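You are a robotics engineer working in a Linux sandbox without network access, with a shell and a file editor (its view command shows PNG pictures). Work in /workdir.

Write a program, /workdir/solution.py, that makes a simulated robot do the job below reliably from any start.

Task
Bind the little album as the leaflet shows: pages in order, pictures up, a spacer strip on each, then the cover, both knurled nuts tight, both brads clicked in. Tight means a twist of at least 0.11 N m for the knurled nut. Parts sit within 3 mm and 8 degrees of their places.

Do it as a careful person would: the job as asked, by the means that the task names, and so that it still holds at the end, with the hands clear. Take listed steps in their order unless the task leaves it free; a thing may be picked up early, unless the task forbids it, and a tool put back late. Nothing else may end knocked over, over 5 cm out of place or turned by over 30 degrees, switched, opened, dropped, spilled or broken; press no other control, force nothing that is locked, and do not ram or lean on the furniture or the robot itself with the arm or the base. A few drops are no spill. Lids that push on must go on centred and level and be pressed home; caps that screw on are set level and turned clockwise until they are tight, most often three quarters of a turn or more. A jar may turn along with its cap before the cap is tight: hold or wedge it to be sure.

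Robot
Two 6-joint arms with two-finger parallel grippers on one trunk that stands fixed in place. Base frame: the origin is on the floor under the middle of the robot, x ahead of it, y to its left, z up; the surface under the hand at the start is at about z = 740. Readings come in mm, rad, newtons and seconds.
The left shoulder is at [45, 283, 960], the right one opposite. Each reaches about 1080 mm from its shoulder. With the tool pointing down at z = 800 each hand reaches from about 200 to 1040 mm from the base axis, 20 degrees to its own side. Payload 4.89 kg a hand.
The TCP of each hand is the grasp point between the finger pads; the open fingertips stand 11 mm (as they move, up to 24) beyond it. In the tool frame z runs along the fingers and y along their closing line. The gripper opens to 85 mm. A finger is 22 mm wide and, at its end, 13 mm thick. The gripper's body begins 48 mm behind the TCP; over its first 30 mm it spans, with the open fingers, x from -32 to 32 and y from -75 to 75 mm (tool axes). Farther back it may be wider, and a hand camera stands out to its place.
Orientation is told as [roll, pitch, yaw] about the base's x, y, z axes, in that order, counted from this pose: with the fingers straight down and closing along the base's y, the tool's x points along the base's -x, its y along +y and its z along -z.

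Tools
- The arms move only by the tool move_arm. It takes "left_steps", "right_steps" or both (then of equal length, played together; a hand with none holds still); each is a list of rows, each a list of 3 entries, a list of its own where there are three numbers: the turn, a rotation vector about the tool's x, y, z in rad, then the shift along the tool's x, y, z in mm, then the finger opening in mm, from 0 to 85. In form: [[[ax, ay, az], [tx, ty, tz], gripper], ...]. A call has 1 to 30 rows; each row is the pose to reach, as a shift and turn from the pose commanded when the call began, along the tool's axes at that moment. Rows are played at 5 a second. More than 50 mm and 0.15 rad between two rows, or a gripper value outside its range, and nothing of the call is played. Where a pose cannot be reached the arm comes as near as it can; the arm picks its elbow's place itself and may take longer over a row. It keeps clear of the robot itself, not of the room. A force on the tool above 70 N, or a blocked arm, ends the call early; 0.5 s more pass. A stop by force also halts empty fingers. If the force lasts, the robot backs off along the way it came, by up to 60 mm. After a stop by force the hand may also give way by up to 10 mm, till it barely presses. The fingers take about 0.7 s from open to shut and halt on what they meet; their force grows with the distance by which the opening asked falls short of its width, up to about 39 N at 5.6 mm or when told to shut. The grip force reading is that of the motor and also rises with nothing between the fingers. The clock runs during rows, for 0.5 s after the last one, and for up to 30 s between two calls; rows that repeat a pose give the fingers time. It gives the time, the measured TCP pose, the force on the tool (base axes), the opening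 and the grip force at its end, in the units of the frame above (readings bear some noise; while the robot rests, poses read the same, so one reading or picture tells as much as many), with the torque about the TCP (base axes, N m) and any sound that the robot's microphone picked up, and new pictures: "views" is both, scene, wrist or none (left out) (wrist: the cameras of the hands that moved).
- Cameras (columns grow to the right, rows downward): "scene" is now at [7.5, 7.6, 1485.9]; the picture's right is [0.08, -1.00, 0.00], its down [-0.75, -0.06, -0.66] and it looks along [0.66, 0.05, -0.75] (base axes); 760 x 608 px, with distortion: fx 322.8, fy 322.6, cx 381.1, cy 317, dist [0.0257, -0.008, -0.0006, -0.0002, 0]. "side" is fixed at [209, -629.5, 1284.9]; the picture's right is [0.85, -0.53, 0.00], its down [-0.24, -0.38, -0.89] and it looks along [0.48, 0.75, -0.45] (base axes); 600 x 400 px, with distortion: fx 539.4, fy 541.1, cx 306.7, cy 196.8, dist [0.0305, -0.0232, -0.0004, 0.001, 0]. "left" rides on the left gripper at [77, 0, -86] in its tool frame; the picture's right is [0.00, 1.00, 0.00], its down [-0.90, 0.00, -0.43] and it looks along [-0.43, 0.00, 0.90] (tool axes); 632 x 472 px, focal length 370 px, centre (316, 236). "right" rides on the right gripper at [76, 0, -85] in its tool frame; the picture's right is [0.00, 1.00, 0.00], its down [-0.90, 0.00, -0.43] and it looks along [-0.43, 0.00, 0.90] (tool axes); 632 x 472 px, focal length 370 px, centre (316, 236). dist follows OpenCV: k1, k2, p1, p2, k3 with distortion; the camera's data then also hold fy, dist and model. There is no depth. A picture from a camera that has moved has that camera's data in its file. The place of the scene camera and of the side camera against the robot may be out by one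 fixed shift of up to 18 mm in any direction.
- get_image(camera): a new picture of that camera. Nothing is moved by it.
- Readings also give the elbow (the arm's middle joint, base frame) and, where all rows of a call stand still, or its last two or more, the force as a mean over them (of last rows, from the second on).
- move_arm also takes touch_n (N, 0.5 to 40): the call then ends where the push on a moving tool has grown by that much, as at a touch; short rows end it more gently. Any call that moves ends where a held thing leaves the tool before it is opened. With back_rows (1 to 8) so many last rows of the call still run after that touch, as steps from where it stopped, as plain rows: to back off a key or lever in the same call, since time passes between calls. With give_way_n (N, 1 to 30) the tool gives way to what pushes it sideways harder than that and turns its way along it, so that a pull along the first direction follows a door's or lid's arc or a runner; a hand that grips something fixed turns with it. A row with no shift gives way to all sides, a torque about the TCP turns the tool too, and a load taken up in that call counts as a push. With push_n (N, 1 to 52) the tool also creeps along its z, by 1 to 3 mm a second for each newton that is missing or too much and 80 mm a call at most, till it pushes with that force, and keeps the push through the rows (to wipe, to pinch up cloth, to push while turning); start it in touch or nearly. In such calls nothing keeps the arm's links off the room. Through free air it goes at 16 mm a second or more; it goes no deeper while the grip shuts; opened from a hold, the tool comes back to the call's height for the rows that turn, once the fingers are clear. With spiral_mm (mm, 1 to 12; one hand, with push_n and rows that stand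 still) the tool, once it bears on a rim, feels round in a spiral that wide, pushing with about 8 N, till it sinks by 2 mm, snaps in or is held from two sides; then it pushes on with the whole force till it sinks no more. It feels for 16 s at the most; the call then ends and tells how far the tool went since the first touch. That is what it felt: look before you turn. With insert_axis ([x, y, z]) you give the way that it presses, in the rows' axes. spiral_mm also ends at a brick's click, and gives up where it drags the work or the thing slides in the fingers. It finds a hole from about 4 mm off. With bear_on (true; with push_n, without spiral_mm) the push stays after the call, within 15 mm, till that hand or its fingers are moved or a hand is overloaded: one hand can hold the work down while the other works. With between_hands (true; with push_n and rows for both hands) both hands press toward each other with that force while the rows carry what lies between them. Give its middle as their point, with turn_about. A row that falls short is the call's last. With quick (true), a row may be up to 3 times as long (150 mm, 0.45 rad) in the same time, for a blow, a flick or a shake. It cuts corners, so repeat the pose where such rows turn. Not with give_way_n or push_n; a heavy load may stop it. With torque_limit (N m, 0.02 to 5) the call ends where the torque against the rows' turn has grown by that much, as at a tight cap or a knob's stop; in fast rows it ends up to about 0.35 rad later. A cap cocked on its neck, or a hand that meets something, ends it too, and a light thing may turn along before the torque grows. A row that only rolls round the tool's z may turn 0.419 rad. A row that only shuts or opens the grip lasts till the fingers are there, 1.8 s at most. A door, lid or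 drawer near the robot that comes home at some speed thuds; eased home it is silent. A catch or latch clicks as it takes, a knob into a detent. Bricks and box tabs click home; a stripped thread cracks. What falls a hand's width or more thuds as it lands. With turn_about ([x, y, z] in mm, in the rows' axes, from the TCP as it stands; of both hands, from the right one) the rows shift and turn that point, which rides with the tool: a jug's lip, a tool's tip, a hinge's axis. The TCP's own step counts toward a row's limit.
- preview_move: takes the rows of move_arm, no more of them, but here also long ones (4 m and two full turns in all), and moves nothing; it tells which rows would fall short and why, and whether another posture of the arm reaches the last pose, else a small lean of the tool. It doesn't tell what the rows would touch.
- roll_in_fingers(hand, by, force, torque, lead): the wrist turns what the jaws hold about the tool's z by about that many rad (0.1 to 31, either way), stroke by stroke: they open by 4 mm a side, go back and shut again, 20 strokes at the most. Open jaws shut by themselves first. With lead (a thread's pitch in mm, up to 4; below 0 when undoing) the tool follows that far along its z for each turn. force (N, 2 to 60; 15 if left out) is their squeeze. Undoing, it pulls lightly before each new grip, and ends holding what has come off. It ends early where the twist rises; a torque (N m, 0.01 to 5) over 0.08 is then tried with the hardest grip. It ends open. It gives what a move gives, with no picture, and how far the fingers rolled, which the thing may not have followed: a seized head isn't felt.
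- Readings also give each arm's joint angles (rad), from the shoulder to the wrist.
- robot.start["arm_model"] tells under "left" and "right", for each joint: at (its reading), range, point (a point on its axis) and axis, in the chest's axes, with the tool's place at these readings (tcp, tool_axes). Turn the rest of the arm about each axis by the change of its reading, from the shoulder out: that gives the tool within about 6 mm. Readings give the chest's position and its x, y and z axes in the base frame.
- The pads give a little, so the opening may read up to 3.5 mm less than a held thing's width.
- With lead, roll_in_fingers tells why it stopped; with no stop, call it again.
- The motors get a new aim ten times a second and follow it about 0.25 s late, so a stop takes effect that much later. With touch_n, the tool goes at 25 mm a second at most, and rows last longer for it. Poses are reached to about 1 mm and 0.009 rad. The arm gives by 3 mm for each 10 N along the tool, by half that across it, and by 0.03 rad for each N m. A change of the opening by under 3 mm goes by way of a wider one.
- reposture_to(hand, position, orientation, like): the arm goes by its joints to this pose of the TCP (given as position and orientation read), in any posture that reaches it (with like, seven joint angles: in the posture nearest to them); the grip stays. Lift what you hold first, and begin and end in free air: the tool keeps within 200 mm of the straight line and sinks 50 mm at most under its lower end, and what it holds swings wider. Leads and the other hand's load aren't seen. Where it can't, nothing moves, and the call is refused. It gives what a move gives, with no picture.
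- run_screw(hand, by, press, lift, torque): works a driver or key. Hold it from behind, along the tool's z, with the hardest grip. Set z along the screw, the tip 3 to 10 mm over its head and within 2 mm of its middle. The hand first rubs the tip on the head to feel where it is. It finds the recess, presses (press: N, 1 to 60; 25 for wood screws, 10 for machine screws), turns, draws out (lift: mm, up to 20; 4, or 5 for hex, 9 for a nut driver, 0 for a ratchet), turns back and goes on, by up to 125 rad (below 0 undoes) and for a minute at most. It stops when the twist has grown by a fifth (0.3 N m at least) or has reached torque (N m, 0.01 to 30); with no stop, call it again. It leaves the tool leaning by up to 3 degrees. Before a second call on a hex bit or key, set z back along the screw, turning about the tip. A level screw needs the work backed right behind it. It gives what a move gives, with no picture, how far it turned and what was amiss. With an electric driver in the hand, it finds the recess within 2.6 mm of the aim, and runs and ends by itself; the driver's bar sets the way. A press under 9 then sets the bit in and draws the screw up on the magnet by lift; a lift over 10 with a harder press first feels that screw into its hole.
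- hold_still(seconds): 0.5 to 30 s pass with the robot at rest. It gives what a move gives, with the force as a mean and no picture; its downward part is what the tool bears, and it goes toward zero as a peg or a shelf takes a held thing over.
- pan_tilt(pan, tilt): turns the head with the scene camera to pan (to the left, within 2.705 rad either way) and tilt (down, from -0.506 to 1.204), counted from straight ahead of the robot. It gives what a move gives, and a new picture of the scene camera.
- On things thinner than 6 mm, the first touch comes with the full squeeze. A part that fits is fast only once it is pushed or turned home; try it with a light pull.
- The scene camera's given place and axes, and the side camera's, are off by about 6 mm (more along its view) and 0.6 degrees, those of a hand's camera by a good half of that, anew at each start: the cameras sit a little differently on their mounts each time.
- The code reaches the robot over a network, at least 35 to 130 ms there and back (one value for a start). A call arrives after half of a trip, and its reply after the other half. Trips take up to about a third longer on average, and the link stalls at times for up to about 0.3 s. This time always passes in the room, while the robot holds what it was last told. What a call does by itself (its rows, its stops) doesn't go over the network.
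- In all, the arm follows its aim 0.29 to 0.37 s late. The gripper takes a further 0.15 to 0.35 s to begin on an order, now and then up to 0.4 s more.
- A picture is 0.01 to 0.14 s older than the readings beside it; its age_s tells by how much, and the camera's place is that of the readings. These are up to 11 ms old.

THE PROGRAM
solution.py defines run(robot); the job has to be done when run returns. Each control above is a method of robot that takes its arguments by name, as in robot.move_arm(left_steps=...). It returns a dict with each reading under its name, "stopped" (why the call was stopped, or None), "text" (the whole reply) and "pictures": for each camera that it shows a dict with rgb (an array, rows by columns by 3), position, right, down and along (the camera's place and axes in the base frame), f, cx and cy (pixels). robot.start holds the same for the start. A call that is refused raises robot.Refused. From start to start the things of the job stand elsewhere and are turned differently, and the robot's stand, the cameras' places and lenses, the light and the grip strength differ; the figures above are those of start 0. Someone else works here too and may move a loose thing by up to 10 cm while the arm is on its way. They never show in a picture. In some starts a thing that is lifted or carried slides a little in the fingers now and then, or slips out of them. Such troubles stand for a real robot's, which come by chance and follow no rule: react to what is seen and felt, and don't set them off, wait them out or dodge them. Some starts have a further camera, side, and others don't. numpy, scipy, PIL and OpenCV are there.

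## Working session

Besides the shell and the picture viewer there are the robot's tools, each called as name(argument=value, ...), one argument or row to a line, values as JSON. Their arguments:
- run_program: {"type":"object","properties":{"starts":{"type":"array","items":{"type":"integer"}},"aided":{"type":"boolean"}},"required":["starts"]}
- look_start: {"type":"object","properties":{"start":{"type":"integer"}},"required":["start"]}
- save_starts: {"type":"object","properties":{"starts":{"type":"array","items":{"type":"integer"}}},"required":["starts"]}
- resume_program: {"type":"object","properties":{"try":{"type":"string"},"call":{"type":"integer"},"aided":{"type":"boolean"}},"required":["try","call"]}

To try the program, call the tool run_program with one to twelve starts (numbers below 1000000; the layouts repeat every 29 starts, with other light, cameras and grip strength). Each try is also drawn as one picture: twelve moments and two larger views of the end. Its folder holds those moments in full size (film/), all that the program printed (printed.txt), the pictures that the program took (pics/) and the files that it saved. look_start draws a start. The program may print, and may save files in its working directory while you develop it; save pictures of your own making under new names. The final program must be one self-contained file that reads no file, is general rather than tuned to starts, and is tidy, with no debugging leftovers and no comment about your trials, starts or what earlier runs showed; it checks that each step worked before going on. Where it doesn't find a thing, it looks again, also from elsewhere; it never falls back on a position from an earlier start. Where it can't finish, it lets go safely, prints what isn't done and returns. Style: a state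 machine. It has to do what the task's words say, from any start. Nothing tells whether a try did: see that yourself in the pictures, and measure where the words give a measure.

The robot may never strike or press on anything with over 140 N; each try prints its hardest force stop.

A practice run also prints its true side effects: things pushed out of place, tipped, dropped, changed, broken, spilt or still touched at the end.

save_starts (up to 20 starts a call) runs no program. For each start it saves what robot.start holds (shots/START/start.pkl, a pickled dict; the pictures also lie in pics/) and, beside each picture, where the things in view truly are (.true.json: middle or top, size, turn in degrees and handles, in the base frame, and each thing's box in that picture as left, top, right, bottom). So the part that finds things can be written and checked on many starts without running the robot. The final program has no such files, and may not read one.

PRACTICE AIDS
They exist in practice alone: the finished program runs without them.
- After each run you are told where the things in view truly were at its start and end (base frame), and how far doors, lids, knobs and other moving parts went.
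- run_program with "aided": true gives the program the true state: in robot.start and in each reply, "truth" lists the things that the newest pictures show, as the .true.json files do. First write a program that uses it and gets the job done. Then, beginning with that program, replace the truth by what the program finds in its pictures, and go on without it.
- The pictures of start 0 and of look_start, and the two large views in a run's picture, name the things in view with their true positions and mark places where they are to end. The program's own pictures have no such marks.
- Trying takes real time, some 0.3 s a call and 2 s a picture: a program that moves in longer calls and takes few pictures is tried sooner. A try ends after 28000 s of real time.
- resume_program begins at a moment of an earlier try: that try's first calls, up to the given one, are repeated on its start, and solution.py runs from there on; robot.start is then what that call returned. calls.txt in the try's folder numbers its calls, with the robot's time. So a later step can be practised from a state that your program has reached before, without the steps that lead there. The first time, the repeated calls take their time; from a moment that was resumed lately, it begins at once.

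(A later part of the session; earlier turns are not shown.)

View /workdir/runs/041_start146/film.png

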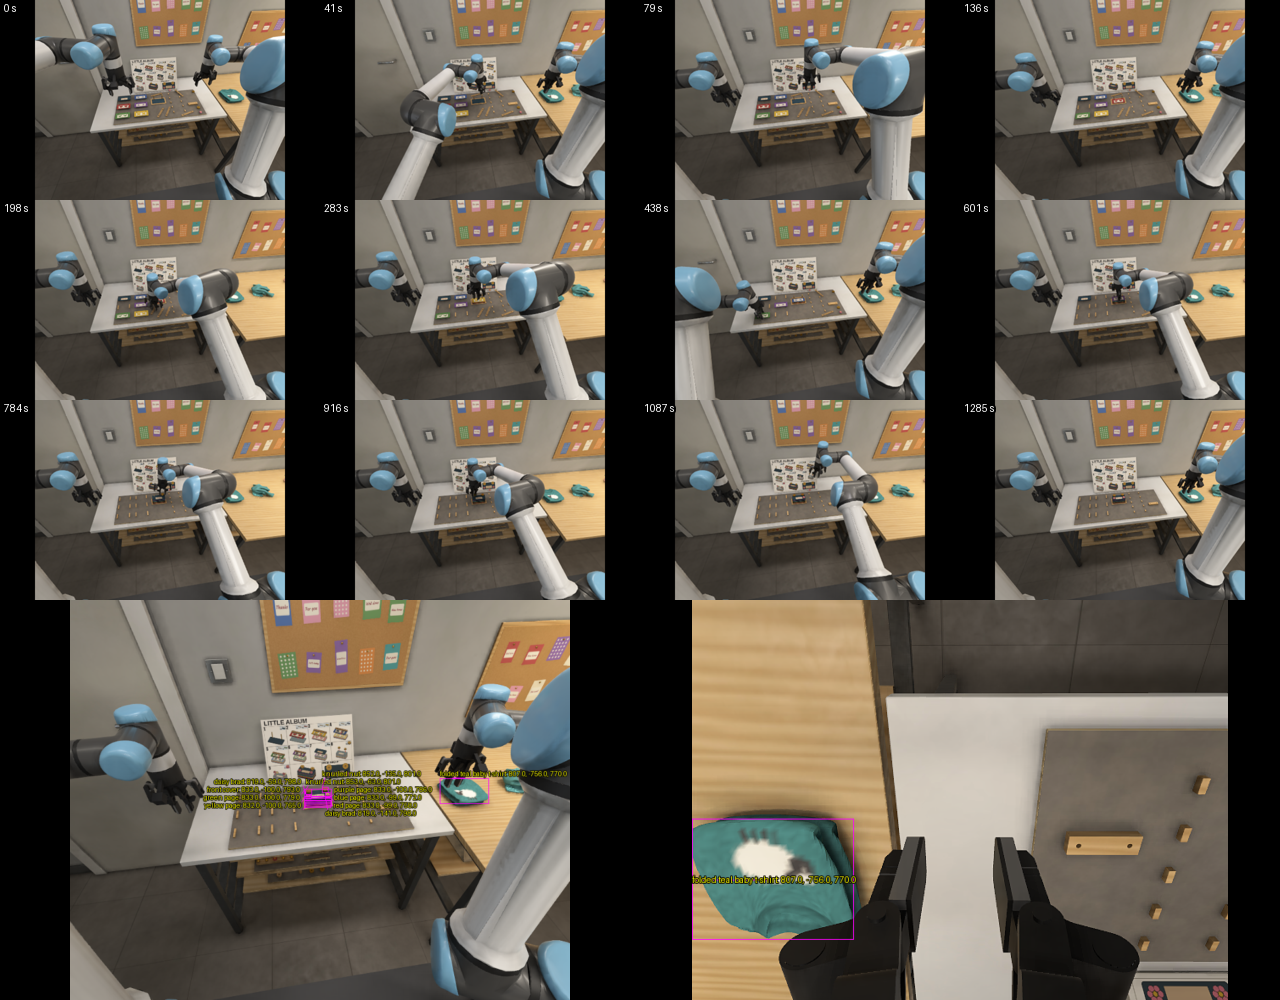

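run_program(
  starts=[148,149,150,151,152,153,154,155],
)

```text
start 148: the program ran to its end; ended at 917 s after 417 calls; force stops 0; side effects: none; picture: runs/042_start148/film.png
truly, at the start (base frame, mm): red page middle [701.0, 350.0, 761.0], turned -90.0 degrees; spacer strip middle [607.0, -334.0, 747.0], turned 148.0 degrees; yellow page middle [598.0, 207.0, 761.0], turned -90.0 degrees; spacer strip middle [675.0, -121.0, 751.0], turned -116.0 degrees; blue page middle [804.0, 207.0, 761.0], turned -90.0 degrees; spacer strip middle [835.0, -50.0, 751.0], turned -99.0 degrees; green page middle [598.0, 350.0, 761.0], turned -90.0 degrees; spacer strip middle [569.0, 85.0, 751.0], turned -123.0 degrees; purple page middle [701.0, 207.0, 761.0], turned -90.0 degrees; spacer strip middle [829.0, -214.0, 751.0], turned -135.0 degrees; front cover middle [804.0, 350.0, 761.0], turned -90.0 degrees; knurled nut middle [574.0, -220.0, 755.0], turned 160.0 degrees; knurled nut middle [824.0, -279.0, 755.0], turned -68.0 degrees; daisy brad middle [522.0, -180.0, 748.0], turned -146.0 degrees; daisy brad middle [656.0, 26.0, 757.0], turned 50.0 degrees; album project board middle [693.0, 55.0, 750.0], turned -90.0 degrees
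truly, at the end (base frame, mm): red page middle [733.0, 56.0, 758.0], turned -90.0 degrees; spacer strip middle [754.0, 55.0, 788.0], turned -90.0 degrees; yellow page middle [733.0, 56.0, 765.0], turned -90.0 degrees; spacer strip middle [753.0, 55.0, 774.0], turned -90.0 degrees; blue page middle [733.0, 55.0, 772.0], turned -90.0 degrees; spacer strip middle [753.0, 55.0, 760.0], turned -90.0 degrees; green page middle [734.0, 56.0, 779.0], turned -90.0 degrees; spacer strip middle [753.0, 55.0, 767.0], turned -90.0 degrees; purple page middle [733.0, 55.0, 786.0], turned -90.0 degrees; spacer strip middle [753.0, 55.0, 781.0], turned -90.0 degrees; front cover middle [733.0, 55.0, 793.0], turned -90.0 degrees; knurled nut middle [753.0, 19.0, 801.0], turned 91.0 degrees; knurled nut middle [754.0, 91.0, 801.0], turned -150.0 degrees; daisy brad middle [719.0, 14.0, 798.0], turned -150.0 degrees; daisy brad middle [719.0, 96.0, 798.0], turned 30.0 degrees; folded teal baby t-shirt middle [707.0, -606.0, 770.0], turned -89.0 degrees
The front cover slipped out of the fingers.
The front cover is not yet in its place.
The knurled nut is tight: it resists 0.22 N m.
The knurled nut is tight: it resists 0.22 N m.
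The daisy brad has clicked in.
The daisy brad has clicked in.
The album is bound.

start 149: the program ran to its end; ended at 1099 s after 485 calls; force stops 0; side effects: none; picture: runs/042_start149/film.png
truly, at the start (base frame, mm): red page middle [601.0, 200.0, 761.0], turned -90.0 degrees; spacer strip middle [531.0, -465.0, 749.0], turned -40.0 degrees; yellow page middle [498.0, 57.0, 761.0], turned -90.0 degrees; spacer strip middle [414.0, -112.0, 742.0], turned 93.0 degrees; blue page middle [704.0, 57.0, 761.0], turned -90.0 degrees; spacer strip middle [685.0, -485.0, 748.0], turned -80.0 degrees; green page middle [498.0, 200.0, 761.0], turned -90.0 degrees; spacer strip middle [614.0, -398.0, 751.0], turned -76.0 degrees; purple page middle [601.0, 57.0, 761.0], turned -90.0 degrees; spacer strip middle [723.0, -197.0, 760.0], turned -107.0 degrees; front cover middle [704.0, 200.0, 761.0], turned -90.0 degrees; knurled nut middle [577.0, -171.0, 755.0], turned 60.0 degrees; knurled nut middle [480.0, -121.0, 755.0], turned -17.0 degrees; daisy brad middle [757.0, -357.0, 757.0], turned -149.0 degrees; daisy brad middle [453.0, -428.0, 757.0], turned 136.0 degrees; back cover middle [633.0, -95.0, 778.0], turned -90.0 degrees
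truly, at the end (base frame, mm): red page middle [632.0, -96.0, 758.0], turned -90.0 degrees; spacer strip middle [653.0, -96.0, 781.0], turned -90.0 degrees; yellow page middle [632.0, -96.0, 765.0], turned -90.0 degrees; spacer strip middle [653.0, -96.0, 767.0], turned 90.0 degrees; blue page middle [633.0, -96.0, 772.0], turned -90.0 degrees; spacer strip middle [652.0, -95.0, 788.0], turned 91.0 degrees; green page middle [633.0, -95.0, 779.0], turned -89.0 degrees; spacer strip middle [652.0, -96.0, 774.0], turned -90.0 degrees; purple page middle [632.0, -96.0, 786.0], turned -90.0 degrees; spacer strip middle [652.0, -96.0, 760.0], turned -90.0 degrees; front cover middle [633.0, -95.0, 792.0], turned -90.0 degrees; knurled nut middle [653.0, -132.0, 801.0], turned -20.0 degrees; knurled nut middle [652.0, -60.0, 801.0], turned -113.0 degrees; daisy brad middle [620.0, -136.0, 798.0], turned -149.0 degrees; daisy brad middle [619.0, -54.0, 798.0], turned 150.0 degrees; folded teal baby t-shirt middle [607.0, -756.0, 770.0], turned -89.0 degrees
The spacer strip was not gripped well.
The spacer strip slipped out of the fingers.
The knurled nut is tight: it resists 0.22 N m.
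The knurled nut is tight: it resists 0.22 N m.
The daisy brad has clicked in.
The daisy brad has clicked in.
The album is bound.

start 150: the program ran to its end; ended at 960 s after 413 calls; force stops 0; side effects: none; picture: runs/042_start150/film.png
truly, at the start (base frame, mm): red page middle [701.0, 300.0, 761.0], turned -90.0 degrees; spacer strip middle [610.0, -20.0, 751.0], turned 41.0 degrees; yellow page middle [598.0, 157.0, 761.0], turned -90.0 degrees; spacer strip middle [724.0, -270.0, 751.0], turned -83.0 degrees; blue page middle [804.0, 157.0, 761.0], turned -90.0 degrees; spacer strip middle [672.0, -347.0, 751.0], turned 86.0 degrees; green page middle [598.0, 300.0, 761.0], turned -90.0 degrees; spacer strip middle [583.0, -374.0, 749.0], turned 99.0 degrees; purple page middle [701.0, 157.0, 761.0], turned -90.0 degrees; spacer strip middle [691.0, -174.0, 757.0], turned 146.0 degrees; front cover middle [804.0, 300.0, 761.0], turned -90.0 degrees; knurled nut middle [792.0, -400.0, 746.0], turned 166.0 degrees; knurled nut middle [834.0, -34.0, 755.0], turned -20.0 degrees; daisy brad middle [780.0, -85.0, 757.0], turned 23.0 degrees; daisy brad middle [791.0, -46.0, 757.0], turned 21.0 degrees; album project board middle [693.0, 5.0, 750.0], turned -90.0 degrees
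truly, at the end (base frame, mm): red page middle [732.0, 5.0, 758.0], turned -90.0 degrees; spacer strip middle [753.0, 5.0, 760.0], turned 90.0 degrees; yellow page middle [732.0, 3.0, 765.0], turned -90.0 degrees; spacer strip middle [753.0, 5.0, 774.0], turned -90.0 degrees; blue page middle [733.0, 5.0, 772.0], turned -90.0 degrees; spacer strip middle [753.0, 4.0, 781.0], turned 90.0 degrees; green page middle [733.0, 5.0, 779.0], turned -90.0 degrees; spacer strip middle [753.0, 5.0, 788.0], turned 90.0 degrees; purple page middle [732.0, 5.0, 786.0], turned -90.0 degrees; spacer strip middle [753.0, 4.0, 767.0], turned -90.0 degrees; front cover middle [733.0, 5.0, 793.0], turned -90.0 degrees; knurled nut middle [753.0, 40.0, 801.0], turned 134.0 degrees; knurled nut middle [753.0, -32.0, 801.0], turned -48.0 degrees; daisy brad middle [719.0, -36.0, 798.0], turned -30.0 degrees; daisy brad middle [719.0, 46.0, 798.0], turned 30.0 degrees; folded teal baby t-shirt middle [707.0, -656.0, 770.0], turned -89.0 degrees
The knurled nut is tight: it resists 0.21 N m.
The knurled nut is tight: it resists 0.22 N m.
The daisy brad has clicked in.
The daisy brad has clicked in.
The album is bound.

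start 151: the program ran to its end; ended at 996 s after 460 calls; force stops 0; side effects: none; picture: runs/042_start151/film.png
truly, at the start (base frame, mm): red page middle [651.0, 350.0, 761.0], turned -90.0 degrees; spacer strip middle [685.0, -187.0, 751.0], turned -1.0 degrees; yellow page middle [548.0, 207.0, 761.0], turned -90.0 degrees; spacer strip middle [648.0, -95.0, 751.0], turned 160.0 degrees; blue page middle [754.0, 207.0, 761.0], turned -90.0 degrees; spacer strip middle [507.0, -232.0, 751.0], turned 54.0 degrees; green page middle [548.0, 350.0, 761.0], turned -90.0 degrees; spacer strip middle [753.0, -267.0, 751.0], turned -85.0 degrees; purple page middle [651.0, 207.0, 761.0], turned -90.0 degrees; spacer strip middle [731.0, -164.0, 751.0], turned 167.0 degrees; front cover middle [754.0, 350.0, 761.0], turned -90.0 degrees; knurled nut middle [543.0, 55.0, 755.0], turned -165.0 degrees; knurled nut middle [615.0, -14.0, 755.0], turned 116.0 degrees; daisy brad middle [570.0, 105.0, 757.0], turned -70.0 degrees; daisy brad middle [460.0, -94.0, 748.0], turned -95.0 degrees; album project board middle [643.0, 55.0, 750.0], turned -90.0 degrees
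truly, at the end (base frame, mm): red page middle [683.0, 57.0, 758.0], turned -89.0 degrees; spacer strip middle [703.0, 58.0, 774.0], turned 91.0 degrees; yellow page middle [683.0, 58.0, 765.0], turned -89.0 degrees; spacer strip middle [703.0, 58.0, 760.0], turned 91.0 degrees; blue page middle [683.0, 58.0, 772.0], turned -89.0 degrees; spacer strip middle [703.0, 57.0, 788.0], turned 91.0 degrees; green page middle [683.0, 58.0, 779.0], turned -90.0 degrees; spacer strip middle [702.0, 58.0, 781.0], turned -90.0 degrees; purple page middle [683.0, 57.0, 786.0], turned -89.0 degrees; spacer strip middle [702.0, 58.0, 767.0], turned 90.0 degrees; front cover middle [683.0, 57.0, 793.0], turned -90.0 degrees; knurled nut middle [703.0, 94.0, 801.0], turned 121.0 degrees; knurled nut middle [703.0, 22.0, 801.0], turned 55.0 degrees; daisy brad middle [668.0, 98.0, 798.0], turned -90.0 degrees; daisy brad middle [669.0, 16.0, 798.0], turned -29.0 degrees; folded teal baby t-shirt middle [657.0, -606.0, 770.0], turned -89.0 degrees
The spacer strip is not seen where it was.
The blue page slipped out of the fingers on the posts.
The knurled nut is tight: it resists 0.22 N m.
The knurled nut is tight: it resists 0.22 N m.
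The daisy brad has clicked in.
The daisy brad has clicked in.
The album is bound.

start 152: the program ran to its end; ended at 982 s after 416 calls; force stops 0; side effects: none; picture: runs/042_start152/film.png
truly, at the start (base frame, mm): red page middle [601.0, 300.0, 761.0], turned -90.0 degrees; spacer strip middle [624.0, -265.0, 751.0], turned -166.0 degrees; yellow page middle [498.0, 157.0, 761.0], turned -90.0 degrees; spacer strip middle [485.0, 5.0, 751.0], turned 6.0 degrees; blue page middle [704.0, 157.0, 761.0], turned -90.0 degrees; spacer strip middle [736.0, 2.0, 751.0], turned 94.0 degrees; green page middle [498.0, 300.0, 761.0], turned -90.0 degrees; spacer strip middle [440.0, -179.0, 751.0], turned 130.0 degrees; purple page middle [601.0, 157.0, 761.0], turned -90.0 degrees; spacer strip middle [695.0, -129.0, 751.0], turned -79.0 degrees; front cover middle [704.0, 300.0, 761.0], turned -90.0 degrees; knurled nut middle [689.0, 24.0, 755.0], turned -60.0 degrees; knurled nut middle [437.0, -119.0, 755.0], turned 19.0 degrees; daisy brad middle [490.0, 69.0, 757.0], turned -22.0 degrees; daisy brad middle [532.0, -391.0, 748.0], turned -140.0 degrees; back cover middle [633.0, 5.0, 778.0], turned -90.0 degrees
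truly, at the end (base frame, mm): red page middle [630.0, 5.0, 758.0], turned -90.0 degrees; spacer strip middle [650.0, 5.0, 788.0], turned -90.0 degrees; yellow page middle [630.0, 5.0, 765.0], turned -90.0 degrees; spacer strip middle [650.0, 5.0, 774.0], turned -90.0 degrees; blue page middle [630.0, 6.0, 772.0], turned -90.0 degrees; spacer strip middle [649.0, 5.0, 760.0], turned 90.0 degrees; green page middle [630.0, 5.0, 779.0], turned -90.0 degrees; spacer strip middle [649.0, 5.0, 781.0], turned 90.0 degrees; purple page middle [630.0, 6.0, 786.0], turned -91.0 degrees; spacer strip middle [649.0, 5.0, 767.0], turned -90.0 degrees; front cover middle [630.0, 5.0, 793.0], turned -90.0 degrees; knurled nut middle [650.0, 42.0, 801.0], turned -150.0 degrees; knurled nut middle [649.0, -30.0, 801.0], turned -25.0 degrees; daisy brad middle [616.0, 46.0, 798.0], turned -31.0 degrees; daisy brad middle [616.0, -36.0, 798.0], turned -90.0 degrees; folded teal baby t-shirt middle [607.0, -656.0, 770.0], turned -89.0 degrees
The knurled nut is tight: it resists 0.19 N m.
The knurled nut is tight: it resists 0.19 N m.
The daisy brad has clicked in.
The daisy brad has clicked in.
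The album is bound.

start 153: the program ran to its end; ended at 1183 s after 511 calls; force stops 0; side effects: none; picture: runs/042_start153/film.png
truly, at the start (base frame, mm): red page middle [801.0, 400.0, 761.0], turned -90.0 degrees; spacer strip middle [725.0, -283.0, 748.0], turned -94.0 degrees; yellow page middle [698.0, 257.0, 761.0], turned -90.0 degrees; spacer strip middle [928.0, -20.0, 756.0], turned -94.0 degrees; blue page middle [904.0, 257.0, 761.0], turned -90.0 degrees; spacer strip middle [851.0, -285.0, 747.0], turned -138.0 degrees; green page middle [698.0, 400.0, 761.0], turned -90.0 degrees; spacer strip middle [952.0, -209.0, 751.0], turned -56.0 degrees; purple page middle [801.0, 257.0, 761.0], turned -90.0 degrees; spacer strip middle [899.0, -155.0, 751.0], turned 75.0 degrees; front cover middle [904.0, 400.0, 761.0], turned -90.0 degrees; knurled nut middle [894.0, -3.0, 755.0], turned -34.0 degrees; knurled nut middle [705.0, -250.0, 755.0], turned 78.0 degrees; daisy brad middle [722.0, 140.0, 757.0], turned 28.0 degrees; daisy brad middle [842.0, -50.0, 757.0], turned -77.0 degrees; album project board middle [793.0, 105.0, 750.0], turned -90.0 degrees
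truly, at the end (base frame, mm): red page middle [833.0, 106.0, 758.0], turned -89.0 degrees; spacer strip middle [853.0, 105.0, 787.0], turned -89.0 degrees; yellow page middle [834.0, 105.0, 765.0], turned -89.0 degrees; spacer strip middle [853.0, 105.0, 760.0], turned -89.0 degrees; blue page middle [833.0, 106.0, 772.0], turned -89.0 degrees; spacer strip middle [853.0, 105.0, 781.0], turned -89.0 degrees; green page middle [833.0, 105.0, 779.0], turned -89.0 degrees; spacer strip middle [854.0, 105.0, 774.0], turned -89.0 degrees; purple page middle [833.0, 105.0, 786.0], turned -89.0 degrees; spacer strip middle [853.0, 105.0, 767.0], turned 91.0 degrees; front cover middle [833.0, 105.0, 792.0], turned -89.0 degrees; knurled nut middle [853.0, 69.0, 801.0], turned -118.0 degrees; knurled nut middle [852.0, 141.0, 801.0], turned 1.0 degrees; daisy brad middle [819.0, 146.0, 798.0], turned 30.0 degrees; daisy brad middle [820.0, 64.0, 798.0], turned -30.0 degrees; folded teal baby t-shirt middle [807.0, -556.0, 770.0], turned -89.0 degrees
The spacer strip was not gripped well.
The knurled nut is tight: it resists 0.22 N m.
The knurled nut is tight: it resists 0.22 N m.
The daisy brad has clicked in.
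The daisy brad has clicked in.
The album is bound.

start 154: the program ran to its end; ended at 1090 s after 489 calls; force stops 0; side effects: none; picture: runs/042_start154/film.png
truly, at the start (base frame, mm): red page middle [701.0, 300.0, 761.0], turned -90.0 degrees; spacer strip middle [626.0, -5.0, 751.0], turned -151.0 degrees; yellow page middle [598.0, 157.0, 761.0], turned -90.0 degrees; spacer strip middle [869.0, -288.0, 742.0], turned -88.0 degrees; blue page middle [804.0, 157.0, 761.0], turned -90.0 degrees; spacer strip middle [806.0, -370.0, 742.0], turned -176.0 degrees; green page middle [598.0, 300.0, 761.0], turned -90.0 degrees; spacer strip middle [682.0, -249.0, 751.0], turned -89.0 degrees; purple page middle [701.0, 157.0, 761.0], turned -90.0 degrees; spacer strip middle [784.0, -173.0, 751.0], turned -89.0 degrees; front cover middle [804.0, 300.0, 761.0], turned -90.0 degrees; knurled nut middle [658.0, -131.0, 755.0], turned -149.0 degrees; knurled nut middle [806.0, -232.0, 755.0], turned -129.0 degrees; daisy brad middle [608.0, -230.0, 757.0], turned -143.0 degrees; daisy brad middle [580.0, -149.0, 757.0], turned 29.0 degrees; folded teal baby t-shirt middle [708.0, -656.0, 770.0], turned -89.0 degrees
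truly, at the end (base frame, mm): red page middle [733.0, 5.0, 758.0], turned -90.0 degrees; spacer strip middle [754.0, 4.0, 760.0], turned -90.0 degrees; yellow page middle [735.0, 4.0, 765.0], turned -90.0 degrees; spacer strip middle [753.0, 5.0, 781.0], turned -89.0 degrees; blue page middle [734.0, 5.0, 772.0], turned -90.0 degrees; spacer strip middle [753.0, 4.0, 788.0], turned -90.0 degrees; green page middle [734.0, 5.0, 779.0], turned -91.0 degrees; spacer strip middle [753.0, 5.0, 774.0], turned -90.0 degrees; purple page middle [733.0, 4.0, 786.0], turned -90.0 degrees; spacer strip middle [753.0, 5.0, 767.0], turned -90.0 degrees; front cover middle [734.0, 5.0, 793.0], turned -90.0 degrees; knurled nut middle [754.0, 41.0, 801.0], turned 132.0 degrees; knurled nut middle [754.0, -31.0, 801.0], turned 179.0 degrees; daisy brad middle [720.0, 46.0, 798.0], turned -150.0 degrees; daisy brad middle [720.0, -36.0, 798.0], turned 29.0 degrees; folded teal baby t-shirt middle [708.0, -656.0, 770.0], turned -89.0 degrees
The purple page slipped out of the fingers.
The purple page is not yet in its place.
The purple page was not gripped well.
The spacer strip is not seen where it was.
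The knurled nut slipped out of the fingers.
The knurled nut is tight: it resists 0.22 N m.
The knurled nut is tight: it resists 0.22 N m.
The daisy brad has clicked in.
The daisy brad has clicked in.
The album is bound.

start 155: the program ran to its end; ended at 923 s after 404 calls; force stops 0; side effects: none; picture: runs/042_start155/film.png
truly, at the start (base frame, mm): red page middle [701.0, 300.0, 761.0], turned -90.0 degrees; spacer strip middle [553.0, -330.0, 751.0], turned -109.0 degrees; yellow page middle [598.0, 157.0, 761.0], turned -90.0 degrees; spacer strip middle [844.0, -263.0, 751.0], turned 31.0 degrees; blue page middle [804.0, 157.0, 761.0], turned -90.0 degrees; spacer strip middle [727.0, -376.0, 749.0], turned 87.0 degrees; green page middle [598.0, 300.0, 761.0], turned -90.0 degrees; spacer strip middle [829.0, -352.0, 751.0], turned -42.0 degrees; purple page middle [701.0, 157.0, 761.0], turned -90.0 degrees; spacer strip middle [756.0, -302.0, 751.0], turned -90.0 degrees; front cover middle [804.0, 300.0, 761.0], turned -90.0 degrees; knurled nut middle [547.0, 11.0, 755.0], turned -26.0 degrees; knurled nut middle [650.0, -373.0, 746.0], turned 23.0 degrees; daisy brad middle [856.0, -71.0, 757.0], turned -10.0 degrees; daisy brad middle [533.0, -172.0, 757.0], turned 79.0 degrees; back cover middle [733.0, 5.0, 778.0], turned -90.0 degrees
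truly, at the end (base frame, mm): red page middle [734.0, 6.0, 758.0], turned -91.0 degrees; spacer strip middle [754.0, 4.0, 787.0], turned -90.0 degrees; yellow page middle [732.0, 5.0, 765.0], turned -90.0 degrees; spacer strip middle [753.0, 5.0, 760.0], turned 89.0 degrees; blue page middle [733.0, 6.0, 772.0], turned -91.0 degrees; spacer strip middle [754.0, 5.0, 781.0], turned 89.0 degrees; green page middle [733.0, 5.0, 779.0], turned -91.0 degrees; spacer strip middle [754.0, 4.0, 774.0], turned -91.0 degrees; purple page middle [733.0, 5.0, 786.0], turned -91.0 degrees; spacer strip middle [753.0, 5.0, 767.0], turned -90.0 degrees; front cover middle [733.0, 5.0, 792.0], turned -90.0 degrees; knurled nut middle [753.0, 41.0, 801.0], turned -118.0 degrees; knurled nut middle [753.0, -31.0, 801.0], turned -77.0 degrees; daisy brad middle [719.0, -36.0, 798.0], turned 31.0 degrees; daisy brad middle [720.0, 46.0, 798.0], turned 90.0 degrees; folded teal baby t-shirt middle [708.0, -656.0, 770.0], turned -89.0 degrees
The knurled nut is tight: it resists 0.22 N m.
The knurled nut is tight: it resists 0.22 N m.
The daisy brad has clicked in.
The daisy brad has clicked in.
The album is bound.
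```

```bash
cd /workdir && cmp solution.py dev/final_d.py && echo identical && wc -l solution.py && python -m py_compile solution.py && echo compiles && grep -nE "open\(|pickle|imwrite|\.save\(|truth|np\.load|DEV|debug" solution.py | head; ls -d runs/* 2>/dev/null | tail -3; ls
```

```text
identical
1892 solution.py
compiles
runs/042_start153
runs/042_start154
runs/042_start155
__pycache__
dev
pics
runs
shots
solution.py
src
start0
tmp
```

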